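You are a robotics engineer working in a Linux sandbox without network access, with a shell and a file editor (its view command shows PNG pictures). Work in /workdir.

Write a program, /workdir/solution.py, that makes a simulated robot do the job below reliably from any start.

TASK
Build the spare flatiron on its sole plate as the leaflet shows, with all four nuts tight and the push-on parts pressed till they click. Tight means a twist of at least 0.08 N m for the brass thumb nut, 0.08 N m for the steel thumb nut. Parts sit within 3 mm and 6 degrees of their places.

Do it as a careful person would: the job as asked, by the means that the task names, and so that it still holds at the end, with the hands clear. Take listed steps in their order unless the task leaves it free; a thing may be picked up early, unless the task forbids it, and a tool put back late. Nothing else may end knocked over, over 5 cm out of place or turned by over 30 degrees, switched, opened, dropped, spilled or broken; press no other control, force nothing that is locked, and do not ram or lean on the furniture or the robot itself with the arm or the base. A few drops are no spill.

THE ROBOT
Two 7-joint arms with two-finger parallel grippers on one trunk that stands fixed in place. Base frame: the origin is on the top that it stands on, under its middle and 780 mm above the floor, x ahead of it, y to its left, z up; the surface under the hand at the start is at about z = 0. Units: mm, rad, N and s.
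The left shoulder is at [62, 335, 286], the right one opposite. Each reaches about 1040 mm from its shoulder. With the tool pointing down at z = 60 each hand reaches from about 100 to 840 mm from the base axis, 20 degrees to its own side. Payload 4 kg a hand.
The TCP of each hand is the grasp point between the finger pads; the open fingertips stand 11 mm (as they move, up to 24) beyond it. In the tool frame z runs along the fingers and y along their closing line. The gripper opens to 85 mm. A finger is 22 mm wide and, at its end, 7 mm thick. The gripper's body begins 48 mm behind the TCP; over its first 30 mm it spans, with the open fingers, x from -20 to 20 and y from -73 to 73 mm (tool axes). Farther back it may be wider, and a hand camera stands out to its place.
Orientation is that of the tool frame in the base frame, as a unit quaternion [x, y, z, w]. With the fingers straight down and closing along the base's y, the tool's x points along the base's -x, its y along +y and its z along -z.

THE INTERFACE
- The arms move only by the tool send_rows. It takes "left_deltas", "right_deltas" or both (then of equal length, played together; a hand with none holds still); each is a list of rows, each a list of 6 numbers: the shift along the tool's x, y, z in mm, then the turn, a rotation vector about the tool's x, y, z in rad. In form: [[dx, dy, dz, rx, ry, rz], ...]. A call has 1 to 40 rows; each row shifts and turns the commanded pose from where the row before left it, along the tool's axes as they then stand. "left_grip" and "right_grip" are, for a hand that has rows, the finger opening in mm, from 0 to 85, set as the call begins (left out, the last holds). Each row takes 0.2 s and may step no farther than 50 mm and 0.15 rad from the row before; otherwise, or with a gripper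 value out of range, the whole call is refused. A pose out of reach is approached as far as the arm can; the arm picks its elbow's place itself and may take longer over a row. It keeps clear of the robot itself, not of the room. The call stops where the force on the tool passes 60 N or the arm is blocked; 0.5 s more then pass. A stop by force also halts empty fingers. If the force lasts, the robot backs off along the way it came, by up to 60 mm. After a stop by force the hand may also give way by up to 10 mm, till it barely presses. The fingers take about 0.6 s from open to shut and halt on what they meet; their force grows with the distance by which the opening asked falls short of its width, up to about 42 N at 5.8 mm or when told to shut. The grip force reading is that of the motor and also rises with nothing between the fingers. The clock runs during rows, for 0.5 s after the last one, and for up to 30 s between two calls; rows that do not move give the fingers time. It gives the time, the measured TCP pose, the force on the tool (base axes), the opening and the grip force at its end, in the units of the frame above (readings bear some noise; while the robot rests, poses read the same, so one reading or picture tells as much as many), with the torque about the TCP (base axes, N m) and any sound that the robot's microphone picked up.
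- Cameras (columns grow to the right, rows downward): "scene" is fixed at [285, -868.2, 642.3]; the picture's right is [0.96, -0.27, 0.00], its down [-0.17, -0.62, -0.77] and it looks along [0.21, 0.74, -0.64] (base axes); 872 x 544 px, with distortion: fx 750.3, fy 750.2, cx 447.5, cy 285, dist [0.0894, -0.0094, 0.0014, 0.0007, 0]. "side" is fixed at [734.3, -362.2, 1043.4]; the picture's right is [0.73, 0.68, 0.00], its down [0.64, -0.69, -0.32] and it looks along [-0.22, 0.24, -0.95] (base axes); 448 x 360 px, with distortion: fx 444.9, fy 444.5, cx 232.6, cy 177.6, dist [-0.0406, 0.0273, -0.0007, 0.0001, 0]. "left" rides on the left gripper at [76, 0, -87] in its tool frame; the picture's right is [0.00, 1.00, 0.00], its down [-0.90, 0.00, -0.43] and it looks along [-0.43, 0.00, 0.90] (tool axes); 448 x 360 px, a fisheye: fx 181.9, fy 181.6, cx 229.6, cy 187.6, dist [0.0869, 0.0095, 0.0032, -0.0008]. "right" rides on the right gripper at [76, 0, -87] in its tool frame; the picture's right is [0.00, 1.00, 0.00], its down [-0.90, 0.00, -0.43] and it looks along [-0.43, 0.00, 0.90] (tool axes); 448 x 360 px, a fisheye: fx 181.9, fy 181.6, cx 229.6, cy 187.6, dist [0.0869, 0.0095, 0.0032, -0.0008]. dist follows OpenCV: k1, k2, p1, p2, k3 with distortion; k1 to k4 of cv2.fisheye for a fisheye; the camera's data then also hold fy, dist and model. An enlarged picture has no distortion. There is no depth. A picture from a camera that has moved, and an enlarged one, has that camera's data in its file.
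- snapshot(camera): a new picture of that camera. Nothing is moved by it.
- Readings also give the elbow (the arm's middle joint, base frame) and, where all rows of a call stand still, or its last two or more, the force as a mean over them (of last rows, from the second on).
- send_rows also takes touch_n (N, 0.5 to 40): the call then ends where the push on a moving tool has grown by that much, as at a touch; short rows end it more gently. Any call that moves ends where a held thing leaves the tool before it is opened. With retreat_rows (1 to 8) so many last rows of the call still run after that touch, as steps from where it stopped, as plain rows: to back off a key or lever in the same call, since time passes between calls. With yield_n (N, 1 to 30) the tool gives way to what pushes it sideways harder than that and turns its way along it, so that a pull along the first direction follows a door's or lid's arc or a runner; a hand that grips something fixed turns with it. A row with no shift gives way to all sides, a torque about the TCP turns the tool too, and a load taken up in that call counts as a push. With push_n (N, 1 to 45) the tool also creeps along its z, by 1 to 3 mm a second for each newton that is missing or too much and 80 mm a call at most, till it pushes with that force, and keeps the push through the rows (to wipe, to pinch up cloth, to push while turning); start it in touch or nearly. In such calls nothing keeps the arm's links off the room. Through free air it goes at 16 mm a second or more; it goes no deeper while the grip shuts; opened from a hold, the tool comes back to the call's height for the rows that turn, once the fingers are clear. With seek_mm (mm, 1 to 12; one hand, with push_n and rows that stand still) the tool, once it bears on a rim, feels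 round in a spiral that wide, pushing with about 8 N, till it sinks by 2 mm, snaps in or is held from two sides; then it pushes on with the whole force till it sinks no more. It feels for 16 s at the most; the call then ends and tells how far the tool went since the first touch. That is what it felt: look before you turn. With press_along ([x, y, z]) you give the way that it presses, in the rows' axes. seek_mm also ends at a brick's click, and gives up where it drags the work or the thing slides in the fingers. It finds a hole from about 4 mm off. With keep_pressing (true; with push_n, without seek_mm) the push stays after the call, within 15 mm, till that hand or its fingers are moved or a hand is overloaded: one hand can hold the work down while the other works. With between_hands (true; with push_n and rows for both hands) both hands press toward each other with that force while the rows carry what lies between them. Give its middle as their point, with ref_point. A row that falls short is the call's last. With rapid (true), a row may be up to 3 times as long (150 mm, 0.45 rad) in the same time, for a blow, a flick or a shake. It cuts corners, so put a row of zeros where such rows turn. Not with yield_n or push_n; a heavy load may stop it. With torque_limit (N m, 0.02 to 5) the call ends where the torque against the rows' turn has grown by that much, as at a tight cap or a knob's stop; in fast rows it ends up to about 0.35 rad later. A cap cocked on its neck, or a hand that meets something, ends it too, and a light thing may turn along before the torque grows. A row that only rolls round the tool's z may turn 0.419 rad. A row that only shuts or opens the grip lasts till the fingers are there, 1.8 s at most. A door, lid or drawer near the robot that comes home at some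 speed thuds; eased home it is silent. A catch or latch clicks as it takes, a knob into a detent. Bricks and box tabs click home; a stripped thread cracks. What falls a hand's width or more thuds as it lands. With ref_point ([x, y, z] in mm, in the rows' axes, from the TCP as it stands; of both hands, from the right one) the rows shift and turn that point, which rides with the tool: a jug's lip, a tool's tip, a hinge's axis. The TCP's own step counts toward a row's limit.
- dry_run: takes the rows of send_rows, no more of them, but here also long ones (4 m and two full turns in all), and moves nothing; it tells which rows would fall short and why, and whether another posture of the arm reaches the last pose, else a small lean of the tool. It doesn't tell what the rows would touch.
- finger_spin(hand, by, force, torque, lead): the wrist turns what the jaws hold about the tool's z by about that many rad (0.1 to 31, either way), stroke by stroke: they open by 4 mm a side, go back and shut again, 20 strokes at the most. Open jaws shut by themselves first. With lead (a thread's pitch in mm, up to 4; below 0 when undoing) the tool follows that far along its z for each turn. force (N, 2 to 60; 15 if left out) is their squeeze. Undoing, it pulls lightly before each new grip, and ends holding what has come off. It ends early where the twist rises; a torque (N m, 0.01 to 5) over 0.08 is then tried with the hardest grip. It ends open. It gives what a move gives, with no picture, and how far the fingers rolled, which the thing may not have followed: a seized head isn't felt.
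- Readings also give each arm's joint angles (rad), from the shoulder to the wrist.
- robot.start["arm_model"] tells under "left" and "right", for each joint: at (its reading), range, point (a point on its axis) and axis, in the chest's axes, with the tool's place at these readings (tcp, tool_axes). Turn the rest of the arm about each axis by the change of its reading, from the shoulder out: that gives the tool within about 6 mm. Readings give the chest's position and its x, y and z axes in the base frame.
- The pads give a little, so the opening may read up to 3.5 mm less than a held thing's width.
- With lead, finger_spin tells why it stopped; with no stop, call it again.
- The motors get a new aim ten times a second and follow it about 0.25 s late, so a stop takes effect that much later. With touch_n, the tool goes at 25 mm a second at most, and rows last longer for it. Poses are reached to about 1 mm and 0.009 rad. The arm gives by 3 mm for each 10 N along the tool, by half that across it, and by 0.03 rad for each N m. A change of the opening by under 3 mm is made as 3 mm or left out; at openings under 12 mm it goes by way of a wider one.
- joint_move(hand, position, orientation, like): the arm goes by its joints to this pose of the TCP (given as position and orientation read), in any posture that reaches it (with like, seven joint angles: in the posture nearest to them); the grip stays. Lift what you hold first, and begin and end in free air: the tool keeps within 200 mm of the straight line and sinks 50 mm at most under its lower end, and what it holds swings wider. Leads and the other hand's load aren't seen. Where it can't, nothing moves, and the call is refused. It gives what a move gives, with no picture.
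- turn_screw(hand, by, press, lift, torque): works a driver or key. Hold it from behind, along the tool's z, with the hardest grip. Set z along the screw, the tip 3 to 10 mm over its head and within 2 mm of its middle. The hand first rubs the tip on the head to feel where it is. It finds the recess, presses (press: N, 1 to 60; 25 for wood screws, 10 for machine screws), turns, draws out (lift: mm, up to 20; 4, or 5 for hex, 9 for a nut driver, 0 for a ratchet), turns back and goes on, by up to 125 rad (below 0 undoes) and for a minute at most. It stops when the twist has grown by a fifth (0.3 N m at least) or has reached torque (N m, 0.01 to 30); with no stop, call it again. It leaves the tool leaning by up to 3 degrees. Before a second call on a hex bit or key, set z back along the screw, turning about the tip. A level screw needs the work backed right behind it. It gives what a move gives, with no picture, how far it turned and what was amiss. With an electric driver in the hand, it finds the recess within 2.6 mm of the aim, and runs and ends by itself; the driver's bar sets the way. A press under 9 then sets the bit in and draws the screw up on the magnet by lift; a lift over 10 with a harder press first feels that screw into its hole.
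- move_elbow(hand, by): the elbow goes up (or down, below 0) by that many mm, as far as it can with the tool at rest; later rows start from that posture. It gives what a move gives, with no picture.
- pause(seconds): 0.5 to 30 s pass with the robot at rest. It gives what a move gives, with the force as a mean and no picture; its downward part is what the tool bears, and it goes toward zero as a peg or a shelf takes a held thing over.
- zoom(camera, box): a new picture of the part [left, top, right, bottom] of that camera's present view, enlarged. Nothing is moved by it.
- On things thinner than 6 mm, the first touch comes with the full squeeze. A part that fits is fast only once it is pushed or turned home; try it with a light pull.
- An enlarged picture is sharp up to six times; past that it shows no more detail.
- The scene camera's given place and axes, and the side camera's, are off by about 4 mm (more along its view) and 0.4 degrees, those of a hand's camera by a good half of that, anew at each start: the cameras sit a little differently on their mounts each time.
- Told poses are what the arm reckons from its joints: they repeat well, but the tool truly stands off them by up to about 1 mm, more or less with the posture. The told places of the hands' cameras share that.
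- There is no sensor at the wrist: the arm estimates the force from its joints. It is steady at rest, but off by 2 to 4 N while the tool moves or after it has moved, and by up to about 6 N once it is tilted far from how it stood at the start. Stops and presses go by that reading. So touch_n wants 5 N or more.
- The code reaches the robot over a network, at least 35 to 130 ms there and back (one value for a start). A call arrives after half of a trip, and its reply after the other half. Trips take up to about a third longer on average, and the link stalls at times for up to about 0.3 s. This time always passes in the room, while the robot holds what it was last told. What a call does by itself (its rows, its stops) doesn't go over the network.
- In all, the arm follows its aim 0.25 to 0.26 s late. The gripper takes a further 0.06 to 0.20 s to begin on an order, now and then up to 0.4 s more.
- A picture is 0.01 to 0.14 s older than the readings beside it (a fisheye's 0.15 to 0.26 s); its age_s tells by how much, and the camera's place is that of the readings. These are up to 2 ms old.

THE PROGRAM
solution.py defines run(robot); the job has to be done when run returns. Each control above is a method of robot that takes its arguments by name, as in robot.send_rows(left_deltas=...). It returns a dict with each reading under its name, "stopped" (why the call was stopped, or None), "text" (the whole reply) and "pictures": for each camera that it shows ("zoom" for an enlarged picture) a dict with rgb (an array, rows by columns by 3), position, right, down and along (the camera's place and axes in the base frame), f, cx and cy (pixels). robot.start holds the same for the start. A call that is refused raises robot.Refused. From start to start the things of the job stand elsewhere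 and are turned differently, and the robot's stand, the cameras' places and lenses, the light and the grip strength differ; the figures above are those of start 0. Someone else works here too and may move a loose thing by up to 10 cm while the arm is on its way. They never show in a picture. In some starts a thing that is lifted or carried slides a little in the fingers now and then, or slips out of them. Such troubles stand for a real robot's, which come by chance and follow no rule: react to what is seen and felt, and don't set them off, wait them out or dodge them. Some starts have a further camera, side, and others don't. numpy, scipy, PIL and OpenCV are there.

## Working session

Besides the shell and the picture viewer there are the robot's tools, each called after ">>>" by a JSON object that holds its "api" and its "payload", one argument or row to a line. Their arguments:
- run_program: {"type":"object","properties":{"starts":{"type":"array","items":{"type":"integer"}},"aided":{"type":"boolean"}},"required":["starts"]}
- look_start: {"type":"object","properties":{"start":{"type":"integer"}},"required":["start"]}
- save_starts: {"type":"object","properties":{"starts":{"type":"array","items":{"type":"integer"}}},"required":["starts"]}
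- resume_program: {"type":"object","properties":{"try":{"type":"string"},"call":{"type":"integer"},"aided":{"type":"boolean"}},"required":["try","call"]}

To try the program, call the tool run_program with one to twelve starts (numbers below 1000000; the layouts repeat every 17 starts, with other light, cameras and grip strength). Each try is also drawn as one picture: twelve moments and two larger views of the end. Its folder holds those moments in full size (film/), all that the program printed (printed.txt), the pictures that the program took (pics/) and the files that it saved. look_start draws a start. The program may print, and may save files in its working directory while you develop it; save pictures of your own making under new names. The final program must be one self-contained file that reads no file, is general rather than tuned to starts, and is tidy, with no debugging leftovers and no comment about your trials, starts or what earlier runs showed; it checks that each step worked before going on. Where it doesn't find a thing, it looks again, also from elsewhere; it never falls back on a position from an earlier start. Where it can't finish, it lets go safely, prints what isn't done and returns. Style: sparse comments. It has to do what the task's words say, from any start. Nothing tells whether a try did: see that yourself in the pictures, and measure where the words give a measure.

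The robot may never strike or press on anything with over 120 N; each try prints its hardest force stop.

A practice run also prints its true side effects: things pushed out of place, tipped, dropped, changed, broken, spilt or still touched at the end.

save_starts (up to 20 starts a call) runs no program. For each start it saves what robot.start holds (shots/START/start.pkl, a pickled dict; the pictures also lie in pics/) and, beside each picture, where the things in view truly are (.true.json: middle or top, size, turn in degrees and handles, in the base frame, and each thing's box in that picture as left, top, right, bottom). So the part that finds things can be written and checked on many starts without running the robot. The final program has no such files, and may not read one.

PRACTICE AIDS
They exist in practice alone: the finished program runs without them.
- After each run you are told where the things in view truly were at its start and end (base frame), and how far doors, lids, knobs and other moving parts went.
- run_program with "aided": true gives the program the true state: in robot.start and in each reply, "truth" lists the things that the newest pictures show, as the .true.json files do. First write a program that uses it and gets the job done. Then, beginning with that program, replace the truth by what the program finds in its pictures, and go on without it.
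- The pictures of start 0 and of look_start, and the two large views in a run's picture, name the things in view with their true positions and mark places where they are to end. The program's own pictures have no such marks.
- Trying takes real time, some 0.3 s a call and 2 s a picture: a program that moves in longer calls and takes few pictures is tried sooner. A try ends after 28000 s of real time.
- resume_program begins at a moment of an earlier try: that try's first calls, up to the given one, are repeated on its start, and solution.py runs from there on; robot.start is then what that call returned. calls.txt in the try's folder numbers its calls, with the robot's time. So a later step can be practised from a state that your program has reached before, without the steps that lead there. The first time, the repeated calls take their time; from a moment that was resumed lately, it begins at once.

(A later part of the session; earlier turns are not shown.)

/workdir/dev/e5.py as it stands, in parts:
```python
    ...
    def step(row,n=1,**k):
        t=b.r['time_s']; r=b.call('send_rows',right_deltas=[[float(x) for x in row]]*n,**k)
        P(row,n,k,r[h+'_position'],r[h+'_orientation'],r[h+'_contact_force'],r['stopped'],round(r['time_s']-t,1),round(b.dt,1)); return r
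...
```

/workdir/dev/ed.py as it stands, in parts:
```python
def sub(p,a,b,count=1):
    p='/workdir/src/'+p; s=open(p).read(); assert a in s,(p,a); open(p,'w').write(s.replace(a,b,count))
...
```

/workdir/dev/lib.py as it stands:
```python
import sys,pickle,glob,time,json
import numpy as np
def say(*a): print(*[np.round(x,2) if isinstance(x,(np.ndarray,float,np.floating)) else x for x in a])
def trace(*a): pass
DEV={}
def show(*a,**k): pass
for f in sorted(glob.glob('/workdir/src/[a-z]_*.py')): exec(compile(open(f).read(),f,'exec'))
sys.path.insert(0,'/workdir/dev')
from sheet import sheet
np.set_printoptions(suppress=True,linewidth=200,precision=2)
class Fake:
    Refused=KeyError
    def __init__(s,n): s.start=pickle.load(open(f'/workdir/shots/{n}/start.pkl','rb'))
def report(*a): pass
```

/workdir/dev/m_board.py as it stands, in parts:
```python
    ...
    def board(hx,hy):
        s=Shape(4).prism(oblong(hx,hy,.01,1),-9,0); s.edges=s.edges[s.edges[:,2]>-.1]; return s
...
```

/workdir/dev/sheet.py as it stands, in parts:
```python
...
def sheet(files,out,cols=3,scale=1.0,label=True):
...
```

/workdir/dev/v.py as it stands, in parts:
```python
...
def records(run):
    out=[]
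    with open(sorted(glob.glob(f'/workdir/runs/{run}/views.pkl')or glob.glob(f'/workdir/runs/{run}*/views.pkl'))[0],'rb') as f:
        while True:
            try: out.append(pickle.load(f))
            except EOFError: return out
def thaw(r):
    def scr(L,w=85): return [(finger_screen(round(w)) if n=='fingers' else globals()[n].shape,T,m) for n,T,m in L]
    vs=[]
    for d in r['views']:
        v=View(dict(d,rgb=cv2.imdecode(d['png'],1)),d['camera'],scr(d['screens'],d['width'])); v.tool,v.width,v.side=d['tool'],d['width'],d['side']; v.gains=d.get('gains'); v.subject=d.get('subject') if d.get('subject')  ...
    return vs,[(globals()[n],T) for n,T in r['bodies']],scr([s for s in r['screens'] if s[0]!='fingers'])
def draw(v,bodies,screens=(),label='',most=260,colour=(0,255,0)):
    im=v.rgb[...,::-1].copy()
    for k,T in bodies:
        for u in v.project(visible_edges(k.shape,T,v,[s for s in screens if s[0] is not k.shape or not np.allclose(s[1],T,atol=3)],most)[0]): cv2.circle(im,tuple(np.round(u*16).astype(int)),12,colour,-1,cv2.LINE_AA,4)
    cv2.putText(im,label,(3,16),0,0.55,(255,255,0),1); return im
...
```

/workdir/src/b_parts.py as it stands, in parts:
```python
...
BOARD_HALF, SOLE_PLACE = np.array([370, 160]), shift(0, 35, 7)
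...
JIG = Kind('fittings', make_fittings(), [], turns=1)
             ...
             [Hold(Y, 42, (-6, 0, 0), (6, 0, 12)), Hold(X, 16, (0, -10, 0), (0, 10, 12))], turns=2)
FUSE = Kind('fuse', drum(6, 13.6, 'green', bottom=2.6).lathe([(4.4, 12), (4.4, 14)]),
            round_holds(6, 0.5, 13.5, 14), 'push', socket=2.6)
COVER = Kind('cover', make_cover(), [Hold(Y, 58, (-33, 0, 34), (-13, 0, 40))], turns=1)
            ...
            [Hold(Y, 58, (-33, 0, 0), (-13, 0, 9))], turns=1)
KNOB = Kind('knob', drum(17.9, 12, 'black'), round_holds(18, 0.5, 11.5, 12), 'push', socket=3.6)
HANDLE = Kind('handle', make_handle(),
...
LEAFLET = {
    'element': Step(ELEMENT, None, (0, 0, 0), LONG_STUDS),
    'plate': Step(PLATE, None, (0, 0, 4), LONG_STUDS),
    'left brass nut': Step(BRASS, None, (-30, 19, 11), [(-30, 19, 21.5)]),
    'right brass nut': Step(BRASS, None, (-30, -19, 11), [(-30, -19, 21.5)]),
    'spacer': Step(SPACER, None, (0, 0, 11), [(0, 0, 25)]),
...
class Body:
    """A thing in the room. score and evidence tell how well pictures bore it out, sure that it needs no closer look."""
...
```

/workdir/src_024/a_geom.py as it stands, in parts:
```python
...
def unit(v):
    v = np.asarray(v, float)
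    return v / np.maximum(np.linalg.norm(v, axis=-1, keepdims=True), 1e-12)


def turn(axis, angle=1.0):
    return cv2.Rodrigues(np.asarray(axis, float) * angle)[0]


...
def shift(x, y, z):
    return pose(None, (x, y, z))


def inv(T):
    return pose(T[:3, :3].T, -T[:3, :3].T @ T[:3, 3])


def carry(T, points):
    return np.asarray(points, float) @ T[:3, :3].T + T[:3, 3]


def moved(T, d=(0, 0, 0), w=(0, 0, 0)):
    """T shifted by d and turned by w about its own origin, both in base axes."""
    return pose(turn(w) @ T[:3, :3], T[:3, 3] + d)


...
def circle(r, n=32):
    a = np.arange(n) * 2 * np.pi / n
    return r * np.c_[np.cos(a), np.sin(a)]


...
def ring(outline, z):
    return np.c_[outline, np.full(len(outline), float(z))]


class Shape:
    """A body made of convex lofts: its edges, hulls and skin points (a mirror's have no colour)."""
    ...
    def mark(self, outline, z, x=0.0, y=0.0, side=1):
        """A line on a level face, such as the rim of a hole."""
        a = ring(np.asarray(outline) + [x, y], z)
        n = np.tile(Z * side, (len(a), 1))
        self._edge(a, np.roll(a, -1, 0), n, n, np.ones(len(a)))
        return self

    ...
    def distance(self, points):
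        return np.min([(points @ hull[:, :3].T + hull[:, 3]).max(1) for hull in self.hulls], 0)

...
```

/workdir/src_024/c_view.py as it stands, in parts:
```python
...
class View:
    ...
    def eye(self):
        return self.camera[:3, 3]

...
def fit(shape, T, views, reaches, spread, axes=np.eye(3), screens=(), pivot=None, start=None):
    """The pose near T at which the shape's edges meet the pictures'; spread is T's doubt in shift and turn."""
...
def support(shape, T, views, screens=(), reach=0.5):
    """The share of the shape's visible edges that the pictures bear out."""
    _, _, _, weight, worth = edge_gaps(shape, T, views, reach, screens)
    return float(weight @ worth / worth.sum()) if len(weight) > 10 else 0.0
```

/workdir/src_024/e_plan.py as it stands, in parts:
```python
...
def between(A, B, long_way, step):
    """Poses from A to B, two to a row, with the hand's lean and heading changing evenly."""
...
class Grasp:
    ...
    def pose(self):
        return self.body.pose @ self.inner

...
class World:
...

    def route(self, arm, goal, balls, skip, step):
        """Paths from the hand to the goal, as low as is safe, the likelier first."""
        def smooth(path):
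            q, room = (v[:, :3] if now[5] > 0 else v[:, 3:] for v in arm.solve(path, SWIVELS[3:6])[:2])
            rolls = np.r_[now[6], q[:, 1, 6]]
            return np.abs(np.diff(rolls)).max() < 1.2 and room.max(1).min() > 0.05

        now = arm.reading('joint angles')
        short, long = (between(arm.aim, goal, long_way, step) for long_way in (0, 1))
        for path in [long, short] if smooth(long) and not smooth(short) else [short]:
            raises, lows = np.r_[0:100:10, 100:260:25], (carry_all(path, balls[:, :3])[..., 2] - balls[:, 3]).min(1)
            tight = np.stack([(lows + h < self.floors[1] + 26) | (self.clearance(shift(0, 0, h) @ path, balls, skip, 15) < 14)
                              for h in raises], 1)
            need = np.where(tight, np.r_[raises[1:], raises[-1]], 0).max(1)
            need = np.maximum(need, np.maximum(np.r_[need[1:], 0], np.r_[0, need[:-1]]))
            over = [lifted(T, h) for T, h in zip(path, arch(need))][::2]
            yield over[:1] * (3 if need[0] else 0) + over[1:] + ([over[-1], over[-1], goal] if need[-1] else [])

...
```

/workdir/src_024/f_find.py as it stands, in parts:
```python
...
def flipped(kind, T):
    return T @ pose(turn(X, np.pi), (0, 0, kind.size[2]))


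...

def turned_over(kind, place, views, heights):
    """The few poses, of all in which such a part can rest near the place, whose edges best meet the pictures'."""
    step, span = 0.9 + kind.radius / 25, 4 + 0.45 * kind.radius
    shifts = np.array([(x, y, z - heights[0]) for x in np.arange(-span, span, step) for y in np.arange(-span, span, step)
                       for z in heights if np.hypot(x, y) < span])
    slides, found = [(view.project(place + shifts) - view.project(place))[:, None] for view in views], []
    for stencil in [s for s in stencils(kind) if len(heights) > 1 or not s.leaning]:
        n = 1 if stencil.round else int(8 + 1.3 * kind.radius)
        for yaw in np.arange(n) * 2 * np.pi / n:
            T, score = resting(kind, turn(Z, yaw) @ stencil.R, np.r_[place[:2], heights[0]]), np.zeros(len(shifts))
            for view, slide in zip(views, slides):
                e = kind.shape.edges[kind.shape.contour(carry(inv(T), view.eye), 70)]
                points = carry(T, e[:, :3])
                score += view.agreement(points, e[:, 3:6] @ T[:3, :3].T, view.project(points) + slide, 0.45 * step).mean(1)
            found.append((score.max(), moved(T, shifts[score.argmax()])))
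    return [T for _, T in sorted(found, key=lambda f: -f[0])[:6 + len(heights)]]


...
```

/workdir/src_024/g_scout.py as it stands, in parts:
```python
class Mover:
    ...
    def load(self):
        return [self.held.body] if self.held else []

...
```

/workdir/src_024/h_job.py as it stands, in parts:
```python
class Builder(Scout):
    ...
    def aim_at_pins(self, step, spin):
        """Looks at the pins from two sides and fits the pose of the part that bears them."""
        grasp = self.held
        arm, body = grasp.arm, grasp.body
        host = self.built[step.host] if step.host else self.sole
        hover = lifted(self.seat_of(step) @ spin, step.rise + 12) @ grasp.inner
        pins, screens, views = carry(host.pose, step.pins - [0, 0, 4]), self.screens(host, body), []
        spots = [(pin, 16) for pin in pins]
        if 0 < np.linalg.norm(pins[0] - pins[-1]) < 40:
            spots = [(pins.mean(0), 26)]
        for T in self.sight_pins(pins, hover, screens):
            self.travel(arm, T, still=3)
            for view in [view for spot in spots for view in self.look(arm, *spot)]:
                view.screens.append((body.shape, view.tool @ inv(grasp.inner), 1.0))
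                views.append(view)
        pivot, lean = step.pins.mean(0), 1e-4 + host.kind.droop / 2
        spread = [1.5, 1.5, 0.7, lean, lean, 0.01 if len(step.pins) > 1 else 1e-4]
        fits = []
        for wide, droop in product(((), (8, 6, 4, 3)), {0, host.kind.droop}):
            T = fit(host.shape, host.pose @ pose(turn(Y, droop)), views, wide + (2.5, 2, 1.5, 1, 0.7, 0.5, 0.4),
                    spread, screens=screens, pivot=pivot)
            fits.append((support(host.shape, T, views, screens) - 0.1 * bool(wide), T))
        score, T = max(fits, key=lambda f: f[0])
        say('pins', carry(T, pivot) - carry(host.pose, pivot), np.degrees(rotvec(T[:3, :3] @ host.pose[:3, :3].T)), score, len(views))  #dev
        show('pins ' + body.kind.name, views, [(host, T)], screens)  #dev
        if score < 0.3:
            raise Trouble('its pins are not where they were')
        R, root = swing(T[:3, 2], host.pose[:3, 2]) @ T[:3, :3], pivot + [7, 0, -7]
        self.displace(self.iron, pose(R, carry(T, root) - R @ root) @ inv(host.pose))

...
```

```bash
cd /workdir && export OMP_NUM_THREADS=1 OPENBLAS_NUM_THREADS=1; cat > /tmp/e.py <<'EOF'
exec(open('/workdir/dev/ed.py').read())
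between('h_job.py',"        pivot, lean = step.pins.mean(0), 1e-4","        say('pins'",'''        pivot = step.pins.mean(0)
        score, T = refit(host, views, screens, pivot, 0.01 if len(step.pins) > 1 else 1e-4)
''')
sub('f_find.py',"def turned_over(",'''def refit(body, views, screens, pivot, spin):
    """How well an upright part fits the pictures, and its pose; if it is not where it was, it is sought round there."""
    lean, fits = 1e-4 + body.kind.droop / 2, []
    for k, offset in enumerate(ring([(0, 0), (0, 0), *circle(3.5, 8), *circle(7, 12)], 0)):
        reaches = (8, 6, 4, 3) * (k == 1) + (2.5, 2, 1.5, 1, 0.7, 0.5, 0.4)
        for droop in {0, body.kind.droop}:
            T = moved(body.pose @ pose(turn(Y, droop)), offset)
            T = fit(body.shape, T, views, reaches, [1.5, 1.5, 0.7, lean, lean, spin], screens=screens, pivot=pivot)
            fits.append((support(body.shape, T, views, screens) - 0.1 * (k > 0), T))
        if k and max(score for score, _ in fits) > 0.55:
            break
    return max(fits, key=lambda f: f[0])


def turned_over(''')
sub('e_plan.py','''        for path in [long, short] if smooth(long) and not smooth(short) else [short]:
''','''        paths = [long, short] if smooth(long) and not smooth(short) else [short]
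        for path in [*filter(smooth, self.detours(paths[0], skip)), *paths]:
''')
sub('e_plan.py','''    def route(self''','''    def detours(self, path, load):
        """The path bowed to one side, if a load then passes less over other parts and along the table's edge."""
        def exposure(bow):
            points = (path + bow * bulge)[:, :3, 3]
            gaps = [b.shape.distance(carry(inv(b.pose), points * [1, 1, 0] + b.middle * Z)) for b in others]
            gaps.append(carry(inv(self.board.pose), points)[:, 1] + BOARD_HALF[1])
            near = np.clip(1 - np.array(gaps) / (load[0].kind.radius + 25), 0, 1).mean(1)
            return near @ [*(0.3 if b.kind.large else 1 for b in others), 1] + abs(bow) / 2

        across = np.cross(Z, (path[-1] - path[0])[:3, 3])
        if not load or np.linalg.norm(across) < 120:
            return []
        others = [b for b in self.bodies if b not in load and b.kind is not JIG]
        bulge = np.sin(np.linspace(0, np.pi, len(path)))[:, None, None] * (shift(*across) - np.eye(4))
        bow = min(np.linspace(-0.3, 0.3, 7).round(1), key=exposure)
        return [path + bow * bulge] if bow else []

    def route(self''')
EOF
python3 /tmp/e.py; cat > /tmp/t.py <<'EOF'
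import sys; sys.argv=['x']
exec(open('/workdir/dev/v.py').read())
R=records('024_start45'); ims=[]
for i in (79,81,88):
    vs,b,s=thaw(R[i]); k,T=b[0]; t=time.time()
    sc,F=refit(Body(k,T),vs,s,np.array([0,0,30.]),1e-4); print(sc,(F-T)[:3,3],time.time()-t)
    ims.append(draw(vs[0],[(k,F)],s,str(i)))
# displaced starts on all pins records of two runs
rng=np.random.default_rng(0)
for run in ('024_start45','024_start27'):
  for r in records(run):
    if r['tag'].startswith('pins'):
        vs,b,s=thaw(r); k,T=b[0]
        st=[x for x in LEAFLET.values() if x.kind.name==r['tag'][5:]][0]
        out=[]
        for d in (2,4,6):
            a=rng.uniform(0,6.3); t=time.time()
            sc,F=refit(Body(k,moved(T,(d*np.cos(a),d*np.sin(a),0))),vs,s,st.pins.mean(0),0.01 if len(st.pins)>1 else 1e-4)
            out.append((round(sc,2),round(float(np.linalg.norm(carry(F,st.pins.mean(0))-carry(T,st.pins.mean(0)))),1),round(time.time()-t,1)))
        print(r['tag'],out)
sheet(ims,'/workdir/pics/s.png',3,0.6)
EOF
python3 /tmp/t.py; sed -n '/===== fuse/,/===== cover/p' runs/024_start24/log.txt | cut -c1-200
```

```text
0.741556254715615 [1.1  3.26 0.62] 0.4578683376312256
0.7334418253960859 [1.07 3.32 0.86] 0.4730706214904785
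0.7409604611551254 [1.5  2.29 1.52] 0.45693373680114746
pins heating element [(0.85, 0.0, 0.7), (0.75, 0.0, 0.5), (0.75, 0.0, 3.7)]
pins pressure plate [(0.83, 0.1, 0.8), (0.73, 0.0, 0.5), (0.73, 0.0, 0.5)]
pins brass nut [(0.86, 0.0, 0.4), (0.75, 0.0, 0.2), (0.75, 0.1, 0.2)]
pins brass nut [(0.76, 0.1, 0.3), (0.66, 0.1, 0.2), (0.66, 0.0, 1.7)]
pins spacer [(0.76, 0.1, 0.3), (0.66, 0.1, 0.7), (0.66, 0.2, 0.6)]
pins thermostat [(0.79, 0.0, 0.4), (0.69, 0.0, 0.3), (0.69, 0.0, 1.2)]
pins spindle [(0.82, 0.1, 0.7), (0.72, 0.1, 0.6), (0.72, 0.1, 0.5)]
pins terminal block [(0.81, 0.2, 0.4), (0.71, 0.2, 0.5), (0.59, 0.4, 0.5)]
pins fuse [(0.83, 0.0, 0.3), (0.73, 0.0, 0.2), (0.74, 0.0, 0.2)]
pins cover [(0.81, 0.0, 0.7), (0.71, 0.0, 0.6), (0.71, 0.0, 0.5)]
pins deck [(0.73, 0.0, 0.7), (0.63, 0.0, 0.5), (0.63, 0.0, 4.1)]
pins steel nut [(0.58, 0.2, 0.4), (0.47, 0.2, 2.4), (0.48, 0.2, 2.3)]
pins steel nut [(0.7, 0.1, 0.4), (0.6, 0.0, 0.6), (0.6, 0.1, 1.7)]
pins knob [(0.74, 3.5, 0.4), (0.74, 3.5, 1.0), (0.74, 3.5, 0.2)]
pins knob [(0.73, 3.6, 1.1), (0.73, 3.6, 0.3), (0.73, 3.6, 0.3)]
pins knob [(0.74, 3.1, 0.5), (0.84, 3.1, 0.2), (0.25, 2.1, 1.7)]
pins handle [(0.92, 0.1, 0.4), (0.82, 0.1, 0.3), (0.82, 0.1, 0.3)]
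pins bulb [(0.81, 0.2, 0.4), (0.7, 0.2, 0.4), (0.71, 0.1, 0.3)]
pins cord sleeve [(0.8, 0.1, 0.5), (0.7, 0.1, 0.4), (0.7, 0.2, 0.4)]
pins heating element [(0.87, 0.0, 0.7), (0.77, 0.0, 0.5), (0.77, 0.0, 3.8)]
pins pressure plate [(0.83, 0.0, 0.7), (0.73, 0.0, 1.8), (0.73, 0.0, 3.9)]
pins brass nut [(0.79, 0.1, 0.3), (0.69, 0.0, 0.2), (0.7, 0.1, 0.4)]
pins brass nut [(0.89, 0.0, 0.3), (0.79, 0.0, 0.6), (0.79, 0.0, 1.0)]
pins spacer [(0.77, 0.1, 0.3), (0.67, 0.1, 0.2), (0.68, 0.1, 1.6)]
pins thermostat [(0.77, 0.0, 0.3), (0.68, 0.0, 0.2), (0.68, 0.0, 0.3)]
pins spindle [(0.82, 0.1, 0.6), (0.72, 0.2, 0.6), (0.72, 0.2, 0.5)]
pins terminal block [(0.72, 0.2, 0.3), (0.62, 0.2, 0.4), (0.62, 0.2, 1.5)]
pins fuse [(0.85, 0.0, 0.3), (0.75, 0.0, 0.3), (0.57, 1.9, 0.4)]
pins cover [(0.78, 0.0, 0.7), (0.68, 0.0, 0.5), (0.68, 0.0, 0.5)]
pins deck [(0.78, 0.0, 0.7), (0.68, 0.0, 0.5), (0.68, 0.0, 0.5)]
pins steel nut [(0.71, 0.8, 0.3), (0.6, 0.8, 0.2), (0.6, 0.7, 1.7)]
pins steel nut [(0.69, 0.4, 0.3), (0.62, 0.1, 0.7), (0.62, 0.1, 1.6)]
pins knob [(0.79, 0.0, 0.3), (0.69, 0.0, 0.6), (0.69, 0.0, 1.2)]
pins handle [(0.93, 0.0, 0.4), (0.83, 0.0, 0.3), (0.83, 0.0, 0.3)]
pins bulb [(0.83, 0.0, 0.4), (0.72, 0.1, 0.3), (0.73, 0.2, 0.3)]
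pins cord sleeve [(0.83, 0.2, 0.4), (0.83, 0.3, 0.4), (0.73, 0.1, 0.4)]
pins cord sleeve [(0.82, 0.1, 0.5), (0.72, 0.1, 0.4), (0.72, 0.1, 0.4)]
pins lamp cap [(0.74, 0.6, 0.3), (0.73, 0.6, 0.2), (0.63, 0.6, 0.2)]
[786 1372s] ===== fuse real 3284 cpu 238
[795 1382s] close 2  fuse:72/t90 steel_nut:62/t90!FAR125 | leads bulb:55 steel:53 cpu 250
[795 1382s]    views #57 close
[795 1382s]   end fuse -0.56 0.26
[795 1382s]   end fuse 0.56 0.04
[795 1382s] TROUBLE fuse there is no way to grasp it
[806 1409s] realign pressure plate [0.84, 0.74] 0.41 0.0
[806 1409s]    views #58 realign
[815 1421s] review 2  fuse:73/t90 | leads cpu 255
[815 1421s]    views #59 review
[824 1434s] close 2  fuse:72/t90 | leads steel:51 steel:49 bulb:48 cpu 266
[824 1434s]    views #60 close
[824 1434s]   end fuse 0.56 0.02
[824 1434s] TROUBLE fuse there is no way to grasp it
[838 1466s] realign pressure plate [0.89, 0.79] 0.5 0.0
[838 1466s]    views #61 realign
[847 1476s] review 2  fuse:72/t90 | leads cpu 272
[847 1476s]    views #62 review
[856 1488s] close 2  steel_nut:66/t90 | leads bulb:57 fuse:48 cpu 282
[856 1488s]    views #63 close
[856 1488s]   end steel nut 0.55 0.03
[856 1488s]   end steel nut -0.51 0.64
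[993 1729s] survey [501.76 -49.51   8.78] 45.03 0.73 0.62 [0.98 0.97 0.99]
[993 1729s] review 30  deck:83/t0 handle:78/t91 cover:69/t0 lamp_cap:78/t90 knob:76/t0 steel_nut:72/t0 cord_sleeve:69/t96 fuse:69/t90 steel_nut:62/t90 bulb:63/t0!FAR3 | leads cpu 359
[993 1729s]    views #64 review
[1004 1774s] close 2  fuse:75/t90 | leads bulb:56 steel:52 steel:52 cpu 372
[1004 1774s]    views #65 close
[1004 1774s]   end fuse 0.58 0.09
[1004 1774s]   end fuse -0.51 0.32
[1013 1797s] measure fuse [ 0.24 -0.07  0.52] [-0.   -0.   -0.49] [np.float64(0.82)] 90.0
[1013 1797s]    views #66 pick fuse
[1013 1797s] plan False right w 12 tool [-0.28  0.28 -0.92] tips -1.48 merit 2.96 lean 20.3 goal [-0.34 -0.59 -0.73  0.36  0.63 -0.69]
[1018 1803s] grip 11.6 44.4 [ 0.9 -0.2 -1.6] [ 0.51  0.07 -0.23]
[1023 1814s]   held [-0.02 -0.07 -0.08] [ 0.01  0.16 -0.01] 0.81 11.6
[1023 1814s]   held [ 1.4  -0.02 -2.13] [ 0.   -2.96 -0.  ] 0.81 11.6
[1023 1814s]    views #67 held fuse
[1025 1818s] put down [0.04 0.09 0.94] [ 1.4 -3.6  1.2]
[1039 1834s] close 2  fuse:80/t0 | leads cpu 375
[1039 1834s]    views #68 close
[1039 1834s]   end fuse 0.9 0.01
[1039 1834s]   end fuse 0.94 0.01
[1045 1840s] measure fuse [ 0.41 -0.04  0.79] [ 0.  0. -0.] [np.float64(0.84)] 0.0
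[1045 1840s]    views #69 pick fuse
[1045 1840s] plan True right w 12 tool [-0.  0. -1.] tips 1.0 merit 6.45 lean 0.0 goal [ 0.97  0.25  0.    0.    0.   -1.  ]
[1050 1845s] grip 11.6 44.1 [1.  0.8 0. ] [-0.24 -0.13  0.03]
[1050 1845s] sight [array([ 0., 36., -0.]), array([-36., -36., -20.])] [1. 1.] 30.16 18
[1056 1851s] pins [-0.26 -0.16  0.09] [-0.  0. -0.] 0.93 2
[1056 1851s]    views #70 pins fuse
[1059 1854s]   held [-0.26  0.03 -0.11] [-0.   -0.34 -0.  ] 0.87 11.6
[1059 1854s]   held [-1.75  0.02  1.83] [ 0.01  6.04 -0.  ] 0.72 11.6
[1059 1854s]    views #71 held fuse
[1061 1856s] touch [-0.01  0.23  5.33] [ 0.9  1.6 -1. ]
[1062 1857s]   press 8 [0.4 1.6 2.6] [-0.52 -0.36 -2.64] [ 0.  -0.3 -1.8] 11.6 tips [-0.01 -0.25 -1.8 ]
[1063 1859s]   press 16 [ 0.3  0.6 11. ] [-1.33 -0.52 -7.06] [-0.1 -0.4 -1.9] 11.6 tips [-0.02 -0.29 -1.9 ]
[1064 1861s]    reply send_rows {'right_deltas': '7 rows'} |  | heard: snap
[1064 1861s]   press 24 [ 0.2  1.1 17.3] [ -2.47  -1.03 -13.16] [-0.3 -0.7 -4.7] 11.6 tips [-0.17 -0.59 -4.7 ]
[1073 1868s] inspect [ 0.05 -0.5   0.92] [-0.43 -0.13  0.08] 0.91
[1073 1868s]    views #72 inspect fuse
[1073 1868s] ===== cover real 4057 cpu 378
```

```bash
cd /workdir && export OMP_NUM_THREADS=1 OPENBLAS_NUM_THREADS=1; python3 dev/v.py 024_start24 4 0.7 "[57,60,63,65]"; grep -h "end fuse" runs/02[34]_start*/log.txt | awk '{print $(NF-1), $NF}' | sort -n | head -20 | tr '\n' ';'
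```

```text
8
-0.57 0.32;-0.56 0.26;-0.56 0.32;-0.51 0.32;0.56 0.02;0.56 0.04;0.56 0.13;0.56 0.13;0.58 0.09;0.89 0.0;0.89 0.01;0.89 0.01;0.89 0.01;0.89 0.02;0.89 0.02;0.89 0.02;0.89 0.02;0.89 0.02;0.89 0.03;0.89 0.03;
```

View /workdir/pics/s.png

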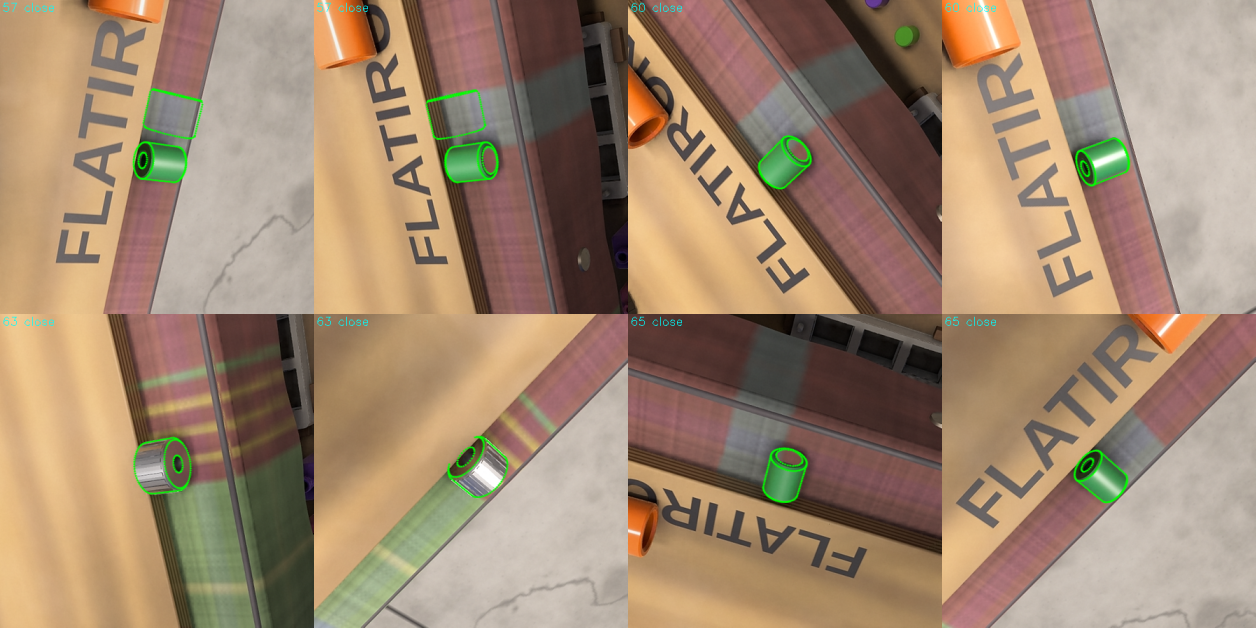

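```bash
cd /workdir && export OMP_NUM_THREADS=1 OPENBLAS_NUM_THREADS=1; cat > /tmp/t.py <<'EOF'
import sys; sys.argv=['x']
exec(open('/workdir/dev/v.py').read())
from collections import defaultdict
rs=np.arange(2,4.7,0.2); print(' '*22,rs)
ims=[]
for run in sorted(glob.glob('/workdir/runs/02[34]_start*')):
    try: R=records(run.split('/')[-1])
    except Exception: continue
    for r in R:
        if r['tag']!='close': continue
        for n,T in r['bodies']:
            if n in ('FUSE','KNOB') :
                vs,b,s=thaw(r); k=globals()[n]
                for v in vs:
                    f=unit(v.eye-carry(T,k.middle))@T[:3,2]
                    if abs(f)>0.45 and (abs(T[2,2])<0.7 or f<0) and np.linalg.norm(v.subject-T[:3,3])<25:
                        F=flipped(k,T) if f>0 else T
                        F=fit(k.shape,F,[v],(1.5,1,.7,.5),[1,1,1,.01,.01,.01])
                        print(run[-11:],n,round(f,2),np.array([support(Shape(0.3).mark(circle(x),0,side=-1),F,[v]) for x in rs]))
EOF
python3 /tmp/t.py; grep -h "  end " runs/02[34]_start*/log.txt | sed 's/.*  end //' | awk '{n=$0; sub(/ [-0-9.]+ [-0-9.]+$/,"",n); b=int($NF*10); h[n" "b]++; k[n]=1} END{for(n in k){s=n": "; for(b=0;b<10;b++) s=s" "h[n" "b]+0; print s}}'
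```

```text
                       [2.  2.2 2.4 2.6 2.8 3.  3.2 3.4 3.6 3.8 4.  4.2 4.4 4.6]
023_start18 KNOB -0.95 [0.04 0.04 0.05 0.05 0.05 0.04 0.05 0.07 0.09 0.1  0.09 0.06 0.06 0.08]
023_start18 KNOB -0.89 [0.05 0.04 0.05 0.05 0.07 0.08 0.08 0.09 0.09 0.08 0.06 0.05 0.05 0.06]
023_start22 KNOB -0.91 [0.02 0.02 0.01 0.01 0.02 0.02 0.02 0.02 0.02 0.03 0.04 0.04 0.03 0.03]
023_start22 KNOB -0.94 [0.07 0.08 0.06 0.06 0.06 0.06 0.08 0.09 0.1  0.1  0.09 0.08 0.09 0.09]
023_start23 FUSE -0.56 [0.07 0.13 0.23 0.32 0.41 0.49 0.52 0.49 0.39 0.29 0.21 0.21 0.23 0.25]
023_start23 FUSE 0.56 [0.26 0.21 0.16 0.13 0.17 0.21 0.3  0.38 0.47 0.53 0.58 0.61 0.6  0.55]
023_start23 KNOB -0.9 [0.01 0.01 0.01 0.01 0.02 0.02 0.02 0.02 0.01 0.01 0.01 0.02 0.02 0.02]
023_start23 KNOB -0.95 [0.03 0.03 0.04 0.04 0.04 0.03 0.02 0.04 0.06 0.1  0.11 0.1  0.09 0.08]
023_start25 KNOB -0.87 [0.04 0.04 0.04 0.03 0.02 0.02 0.03 0.04 0.05 0.06 0.06 0.04 0.03 0.03]
023_start25 KNOB -0.97 [0.07 0.06 0.06 0.06 0.05 0.04 0.03 0.04 0.07 0.09 0.1  0.09 0.08 0.09]
023_start28 KNOB -0.96 [0.04 0.06 0.07 0.06 0.05 0.06 0.08 0.09 0.08 0.05 0.05 0.07 0.08 0.07]
023_start28 KNOB -0.88 [0.03 0.02 0.02 0.02 0.02 0.04 0.06 0.08 0.08 0.07 0.05 0.05 0.06 0.07]
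023_start29 KNOB -0.89 [0.01 0.01 0.01 0.01 0.01 0.02 0.02 0.03 0.06 0.08 0.08 0.07 0.06 0.07]
023_start29 KNOB -0.95 [0.02 0.02 0.02 0.01 0.01 0.03 0.06 0.07 0.06 0.04 0.03 0.04 0.06 0.05]
023_start32 KNOB -0.9 [0.   0.   0.   0.   0.   0.   0.   0.01 0.01 0.01 0.01 0.01 0.01 0.01]
023_start32 KNOB -0.95 [0.03 0.03 0.04 0.04 0.03 0.03 0.03 0.05 0.07 0.07 0.06 0.05 0.06 0.07]
023_start33 KNOB -0.95 [0.06 0.07 0.05 0.05 0.04 0.04 0.05 0.07 0.09 0.09 0.08 0.06 0.05 0.08]
023_start33 KNOB -0.89 [0.04 0.07 0.1  0.11 0.09 0.07 0.08 0.09 0.1  0.09 0.08 0.08 0.09 0.09]
024_start17 KNOB -0.91 [0.08 0.05 0.03 0.04 0.05 0.06 0.05 0.05 0.04 0.04 0.04 0.05 0.04 0.04]
024_start17 KNOB -0.89 [0.12 0.13 0.17 0.2  0.21 0.19 0.19 0.16 0.12 0.1  0.13 0.15 0.16 0.14]
024_start23 FUSE 0.56 [0.32 0.24 0.18 0.13 0.15 0.2  0.28 0.37 0.46 0.51 0.57 0.61 0.6  0.56]
024_start23 FUSE -0.57 [0.06 0.1  0.2  0.32 0.42 0.52 0.56 0.54 0.47 0.35 0.23 0.19 0.2  0.22]
024_start24 FUSE -0.56 [0.14 0.16 0.21 0.26 0.31 0.37 0.4  0.42 0.35 0.27 0.23 0.27 0.34 0.42]
024_start24 FUSE 0.56 [0.03 0.04 0.03 0.04 0.05 0.09 0.14 0.21 0.27 0.34 0.4  0.47 0.52 0.54]
024_start24 FUSE 0.56 [0.04 0.02 0.02 0.02 0.04 0.08 0.14 0.2  0.27 0.33 0.39 0.49 0.57 0.6 ]
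024_start24 FUSE 0.58 [0.03 0.03 0.08 0.09 0.12 0.13 0.15 0.2  0.27 0.32 0.38 0.45 0.52 0.56]
024_start24 FUSE -0.51 [0.16 0.21 0.27 0.32 0.36 0.41 0.45 0.44 0.38 0.25 0.19 0.2  0.26 0.33]
024_start27 KNOB -0.91 [0.04 0.05 0.05 0.04 0.03 0.03 0.03 0.03 0.02 0.01 0.02 0.03 0.05 0.06]
024_start27 KNOB -0.94 [0.02 0.02 0.01 0.01 0.02 0.05 0.07 0.08 0.07 0.04 0.04 0.05 0.06 0.06]
024_start43 KNOB -0.9 [0.07 0.08 0.09 0.08 0.06 0.04 0.03 0.02 0.03 0.03 0.03 0.03 0.04 0.04]
024_start43 KNOB -0.95 [0.09 0.12 0.13 0.1  0.06 0.02 0.03 0.06 0.09 0.09 0.09 0.06 0.05 0.07]
024_start45 KNOB -0.81 [0.1  0.11 0.12 0.15 0.16 0.17 0.18 0.17 0.15 0.15 0.15 0.15 0.14 0.11]
024_start45 KNOB -0.99 [0.06 0.08 0.07 0.05 0.03 0.03 0.05 0.06 0.05 0.03 0.02 0.02 0.03 0.04]
steel nut:  98 0 0 0 0 1 2 1 2 0
brass nut:  101 0 0 0 0 1 2 1 0 0
knob:  38 12 0 0 0 0 0 0 0 0
lamp cap:  13 4 1 2 5 5 8 1 1 0
fuse:  51 2 1 3 0 0 0 0 0 0
```

```bash
cd /workdir && export OMP_NUM_THREADS=1 OPENBLAS_NUM_THREADS=1; cat > /tmp/e.py <<'EOF'
exec(open('/workdir/dev/ed.py').read())
sub('b_parts.py',"bottom=2.6).lathe","bottom=3.1).lathe")
sub('b_parts.py',"socket=2.6)","socket=3.1)")
sub('b_parts.py',"socket=3.6)","socket=4.0)")
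s=open('/workdir/src/h_job.py').read()
s='\n'.join(l for l in s.split('\n') if "'flip'" not in l)
open('/workdir/src/h_job.py','w').write(s)
EOF
python3 /tmp/e.py; cat dev/x5.py; cat dev/build.py; cat dev/simall.sh; cat dev/hooks.py; nproc
```

```text
def run(robot):
    B = resumed(robot)
    if B is None:
        DEV['seen'] = robot.start.get('truth') or []
        B = Builder(Rig(robot)); B.prepare()
    DEV['flip'] = int(robot.start['right_position'][0] * 10) % 2
    try:
        for name in list(LEAFLET):
            if name in B.built: continue
            checkpoint(name, B)
            B.build(name)
        checkpoint('end', B)
        show('end', B.stereo(carry(B.sole.pose, (0, 0, 90)), 110, 170), [])
    except (Exception, Late) as e:
        say('FAILED', name, traceback.format_exc()); print('FAILED', name, repr(e)[:80])
    DEV['limit'] = 1e9
    B.withdraw()
    print(len(B.built), 'built', B.silent)
"""build.py MAIN [state file]: solution.py = src + dev hooks + dev/MAIN.py ;  build.py final"""
import sys,glob,base64,re,os
src=''.join(open(f).read() for f in sorted(glob.glob('/workdir/src/[a-y]_*.py')))
if sys.argv[1]=='final':
    out=''.join(l for l in (src+open('/workdir/src/z_run.py').read()).splitlines(True) if not l.rstrip().endswith('#dev'))
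else:
    out=src+'\n\n'+open('/workdir/dev/hooks.py').read()+open('/workdir/dev/truth.py').read()
    out+=open('/workdir/src/z_run.py' if sys.argv[1]=='dev' else f'/workdir/dev/{sys.argv[1]}.py').read()
    if len(sys.argv)>2:
        out+=f"\nSTATE={base64.b64encode(open(sys.argv[2],'rb').read())!r}\nSTATE_CALL={int(sys.argv[3] if len(sys.argv)>3 else os.path.basename(sys.argv[2]).split('_')[1])}\n"
compile(out,'solution.py','exec'); open('/workdir/solution.py','w').write(out); print(len(out.splitlines()),'lines')
export OMP_NUM_THREADS=1 OPENBLAS_NUM_THREADS=1; cd /workdir
timeout 1500 python3 dev/sim.py $(for i in 0 1 2 3 4 5 6 7; do echo $i$1; done) > /tmp/s1.txt 2>&1 & timeout 1500 python3 dev/sim.py $(for i in 8 9 10 11 12 13 14 15 16; do echo $i$1; done) > /tmp/s2.txt 2>&1; wait
cat /tmp/s1.txt /tmp/s2.txt | grep -v "is built\|^  File\|^    [~a-z]*[~^.]\|^$" | sed -E "s/\{'dry[^}]*\}//; s/picks.*//" | cut -c1-330
import pickle, time, json, glob, io, base64, traceback
np.set_printoptions(suppress=True, linewidth=220, precision=2)
DEV = dict(calls=0, t=0.0, t0=time.time(), views=0, log=open('log.txt', 'a'), truth={})
def say(*a):
    print(f"[{DEV['calls']} {DEV['t']:.0f}s]", *[np.round(x, 2) if isinstance(x, (np.ndarray, float, np.floating)) else x for x in a], file=DEV['log'], flush=True)
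class Late(BaseException): pass
def trace(name, args, reply):
    if DEV['t'] > DEV.get('limit', 5000) or time.time() - DEV['t0'] > DEV.get('limit', 5000) * 2.6:
        DEV['limit'] = 1e9; raise Late()
    DEV['calls'] += 1
    DEV['t'] = reply.get('time_s', DEV['t'])
    if reply.get('truth'): DEV['seen'] = [t for t in DEV.get('seen', []) if all(t['name'] != u['name'] or 'nut' in t['name'] and np.linalg.norm(np.subtract(t['centre'], u['centre'])) > 8 for u in reply['truth'])] + reply['truth']
    for t in reply.get('truth') or []: DEV['truth'].setdefault(t['name'], []).append((DEV['calls'], t['centre'], t['yaw'], t['tilt']))
    short = {k: (f'{len(v)} rows' if 'deltas' in k else v) for k, v in args.items()}
    known = ('left_', 'right_', 'chest', 'time_s', 'text', 'pictures', 'truth', 'stopped')
    extra = {k: v for k, v in reply.items() if not k.startswith(known) and 'joints allow' not in k and 'of its own' not in k}
    side = args.get('hand') or args.get('camera') or ('left' if 'left_deltas' in args else 'right')
    with open('trace.txt', 'a') as f:
        print(DEV['calls'], f"{DEV['t']:.1f} real {time.time() - DEV['t0']:.0f} cpu {time.process_time():.0f}", name, short, '->', reply.get('stopped'),
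              *[reply.get(f'{side}_{k}') for k in ('position', 'contact_force', 'width', 'joint angles', 'elbow')], extra, file=f)
    if name in ('finger_spin',) or 'push_n' in args or reply.get('stopped') and 'as much as was' not in reply['stopped'] or 'sound' in reply['text'] or any(w in reply['text'] for w in ('click', 'leant', 'out of reach', 'heard', 'thud')):
        say('   reply', name, short, '|', (reply.get('stopped') or '')[:90], '|', ' ; '.join(l for l in reply['text'].split('\n') if not l.startswith(known) and 'joints allow' not in l))
class Keep(pickle.Pickler):
    def persistent_id(self, o):
        return self.table.get(id(o))
def dev_table(robot):
    g, t = globals(), {'robot': robot}
    for n, o in list(g.items()):
        if isinstance(o, type) and o.__module__ == Kind.__module__: t[n] = o
        if isinstance(o, Kind):
            t[n] = o; t[n + '.shape'] = o.shape
            for i, h in enumerate(o.holds): t[f'{n}.{i}'] = h
    return t
def dump(o, robot=None):
    b = io.BytesIO(); p = Keep(b); p.table = {id(v): k for k, v in dev_table(robot).items() if v is not None}; p.dump(o)
    return b.getvalue()
def load(f, robot=None):
    t = dev_table(robot); u = pickle.Unpickler(f); u.persistent_load = lambda k: t[k]
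    return u.load()
def show(tag, views, bodies, screens=(), hints=()):
    names = {id(o): n for n, o in globals().items() if isinstance(o, Kind)}
    shapes = {id(o.shape): n for n, o in globals().items() if isinstance(o, Kind)}
    def scr(L): return [(shapes.get(id(s), 'fingers'), T, m) for s, T, m in L]
    rec = dict(tag=tag, call=DEV['calls'], truth=DEV.get('seen'), hints=[(names[id(b.kind)], b.pose) for b in hints], bodies=[(names[id(b.kind)], T) for b, T in bodies if id(b.kind) in names], screens=scr(screens), views=[
        dict(png=cv2.imencode('.png', v.rgb)[1], f=v.f, fy=v.fy, cx=v.cx, cy=v.cy, dist=v.dist, model='fisheye' if v.fisheye else '', camera=v.camera, tool=getattr(v, 'tool', None), subject=getattr(v, 'subject', None), gains=getattr(v, 'gains', None),
             width=getattr(v, 'width', 85), side=getattr(v, 'side', ''), screens=scr(v.screens)) for v in views])
    with open('views.pkl', 'ab') as f: pickle.dump(rec, f)
    say(f"   views #{DEV['views']} {tag}"); DEV['views'] += 1
def checkpoint(tag, builder):
    now, builder.rig.now = builder.rig.now, {k: v for k, v in builder.rig.now.items() if k != 'pictures'}
    open(f"state_{DEV['calls']:04d}_{tag.replace(' ', '_')}.pkl", 'wb').write(dump(builder, builder.rig.robot))
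    builder.rig.now = now
    say('=====', tag, f"real {time.time() - DEV['t0']:.0f} cpu {time.process_time():.0f}")
def resumed(robot):
    if not globals().get('STATE'): return None
    b = load(io.BytesIO(base64.b64decode(STATE)), robot); DEV['calls'] = STATE_CALL
    b.rig.now = {**b.rig.now, **robot.start}
    for arm in b.rig.arms: arm.follow()
    return b
def report(tag, found, leads, views, screens, hints=()):
    line = ''
    for b in found:
        ts = [t for t in DEV.get('seen', []) if true_kind(t) is b.kind]
        t = min(ts, key=lambda t: np.linalg.norm(t['centre'] - b.middle)) if ts else None
        d = np.linalg.norm(t['centre'] - b.middle) if t else 0
        line += f" {b.kind.name.replace(' ', '_')}:{b.score * 100:.0f}/t{np.degrees(b.tilt):.0f}" + (f"!FAR{d:.0f}" if d > 3 else f"!T{t['tilt']}" if t and min(abs(np.degrees(b.tilt) - t['tilt']), abs(180 - np.degrees(b.tilt) - t['tilt'])) > 8 else '')
    say(tag, len(views), line, '| leads', *[f"{b.kind.name.split()[-1 if 'nut' not in b.kind.name else 0]}:{b.score * 100:.0f}" for b in leads if len(views) < 3 or b.kind not in [f.kind for f in found]], f'cpu {time.process_time():.0f}')
    search.options = []
    show(tag, views, [(b, b.pose) for b in found], screens, hints)
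def nut_truth(B, arm, body, last):
    if last and DEV.get('seen'):
        arm.look(body.middle, 20)
        t = min(DEV['seen'], key=lambda t: np.linalg.norm(t['centre'] - body.middle))
        say('  nut truth', t['centre'][2], t['yaw'])
1
```

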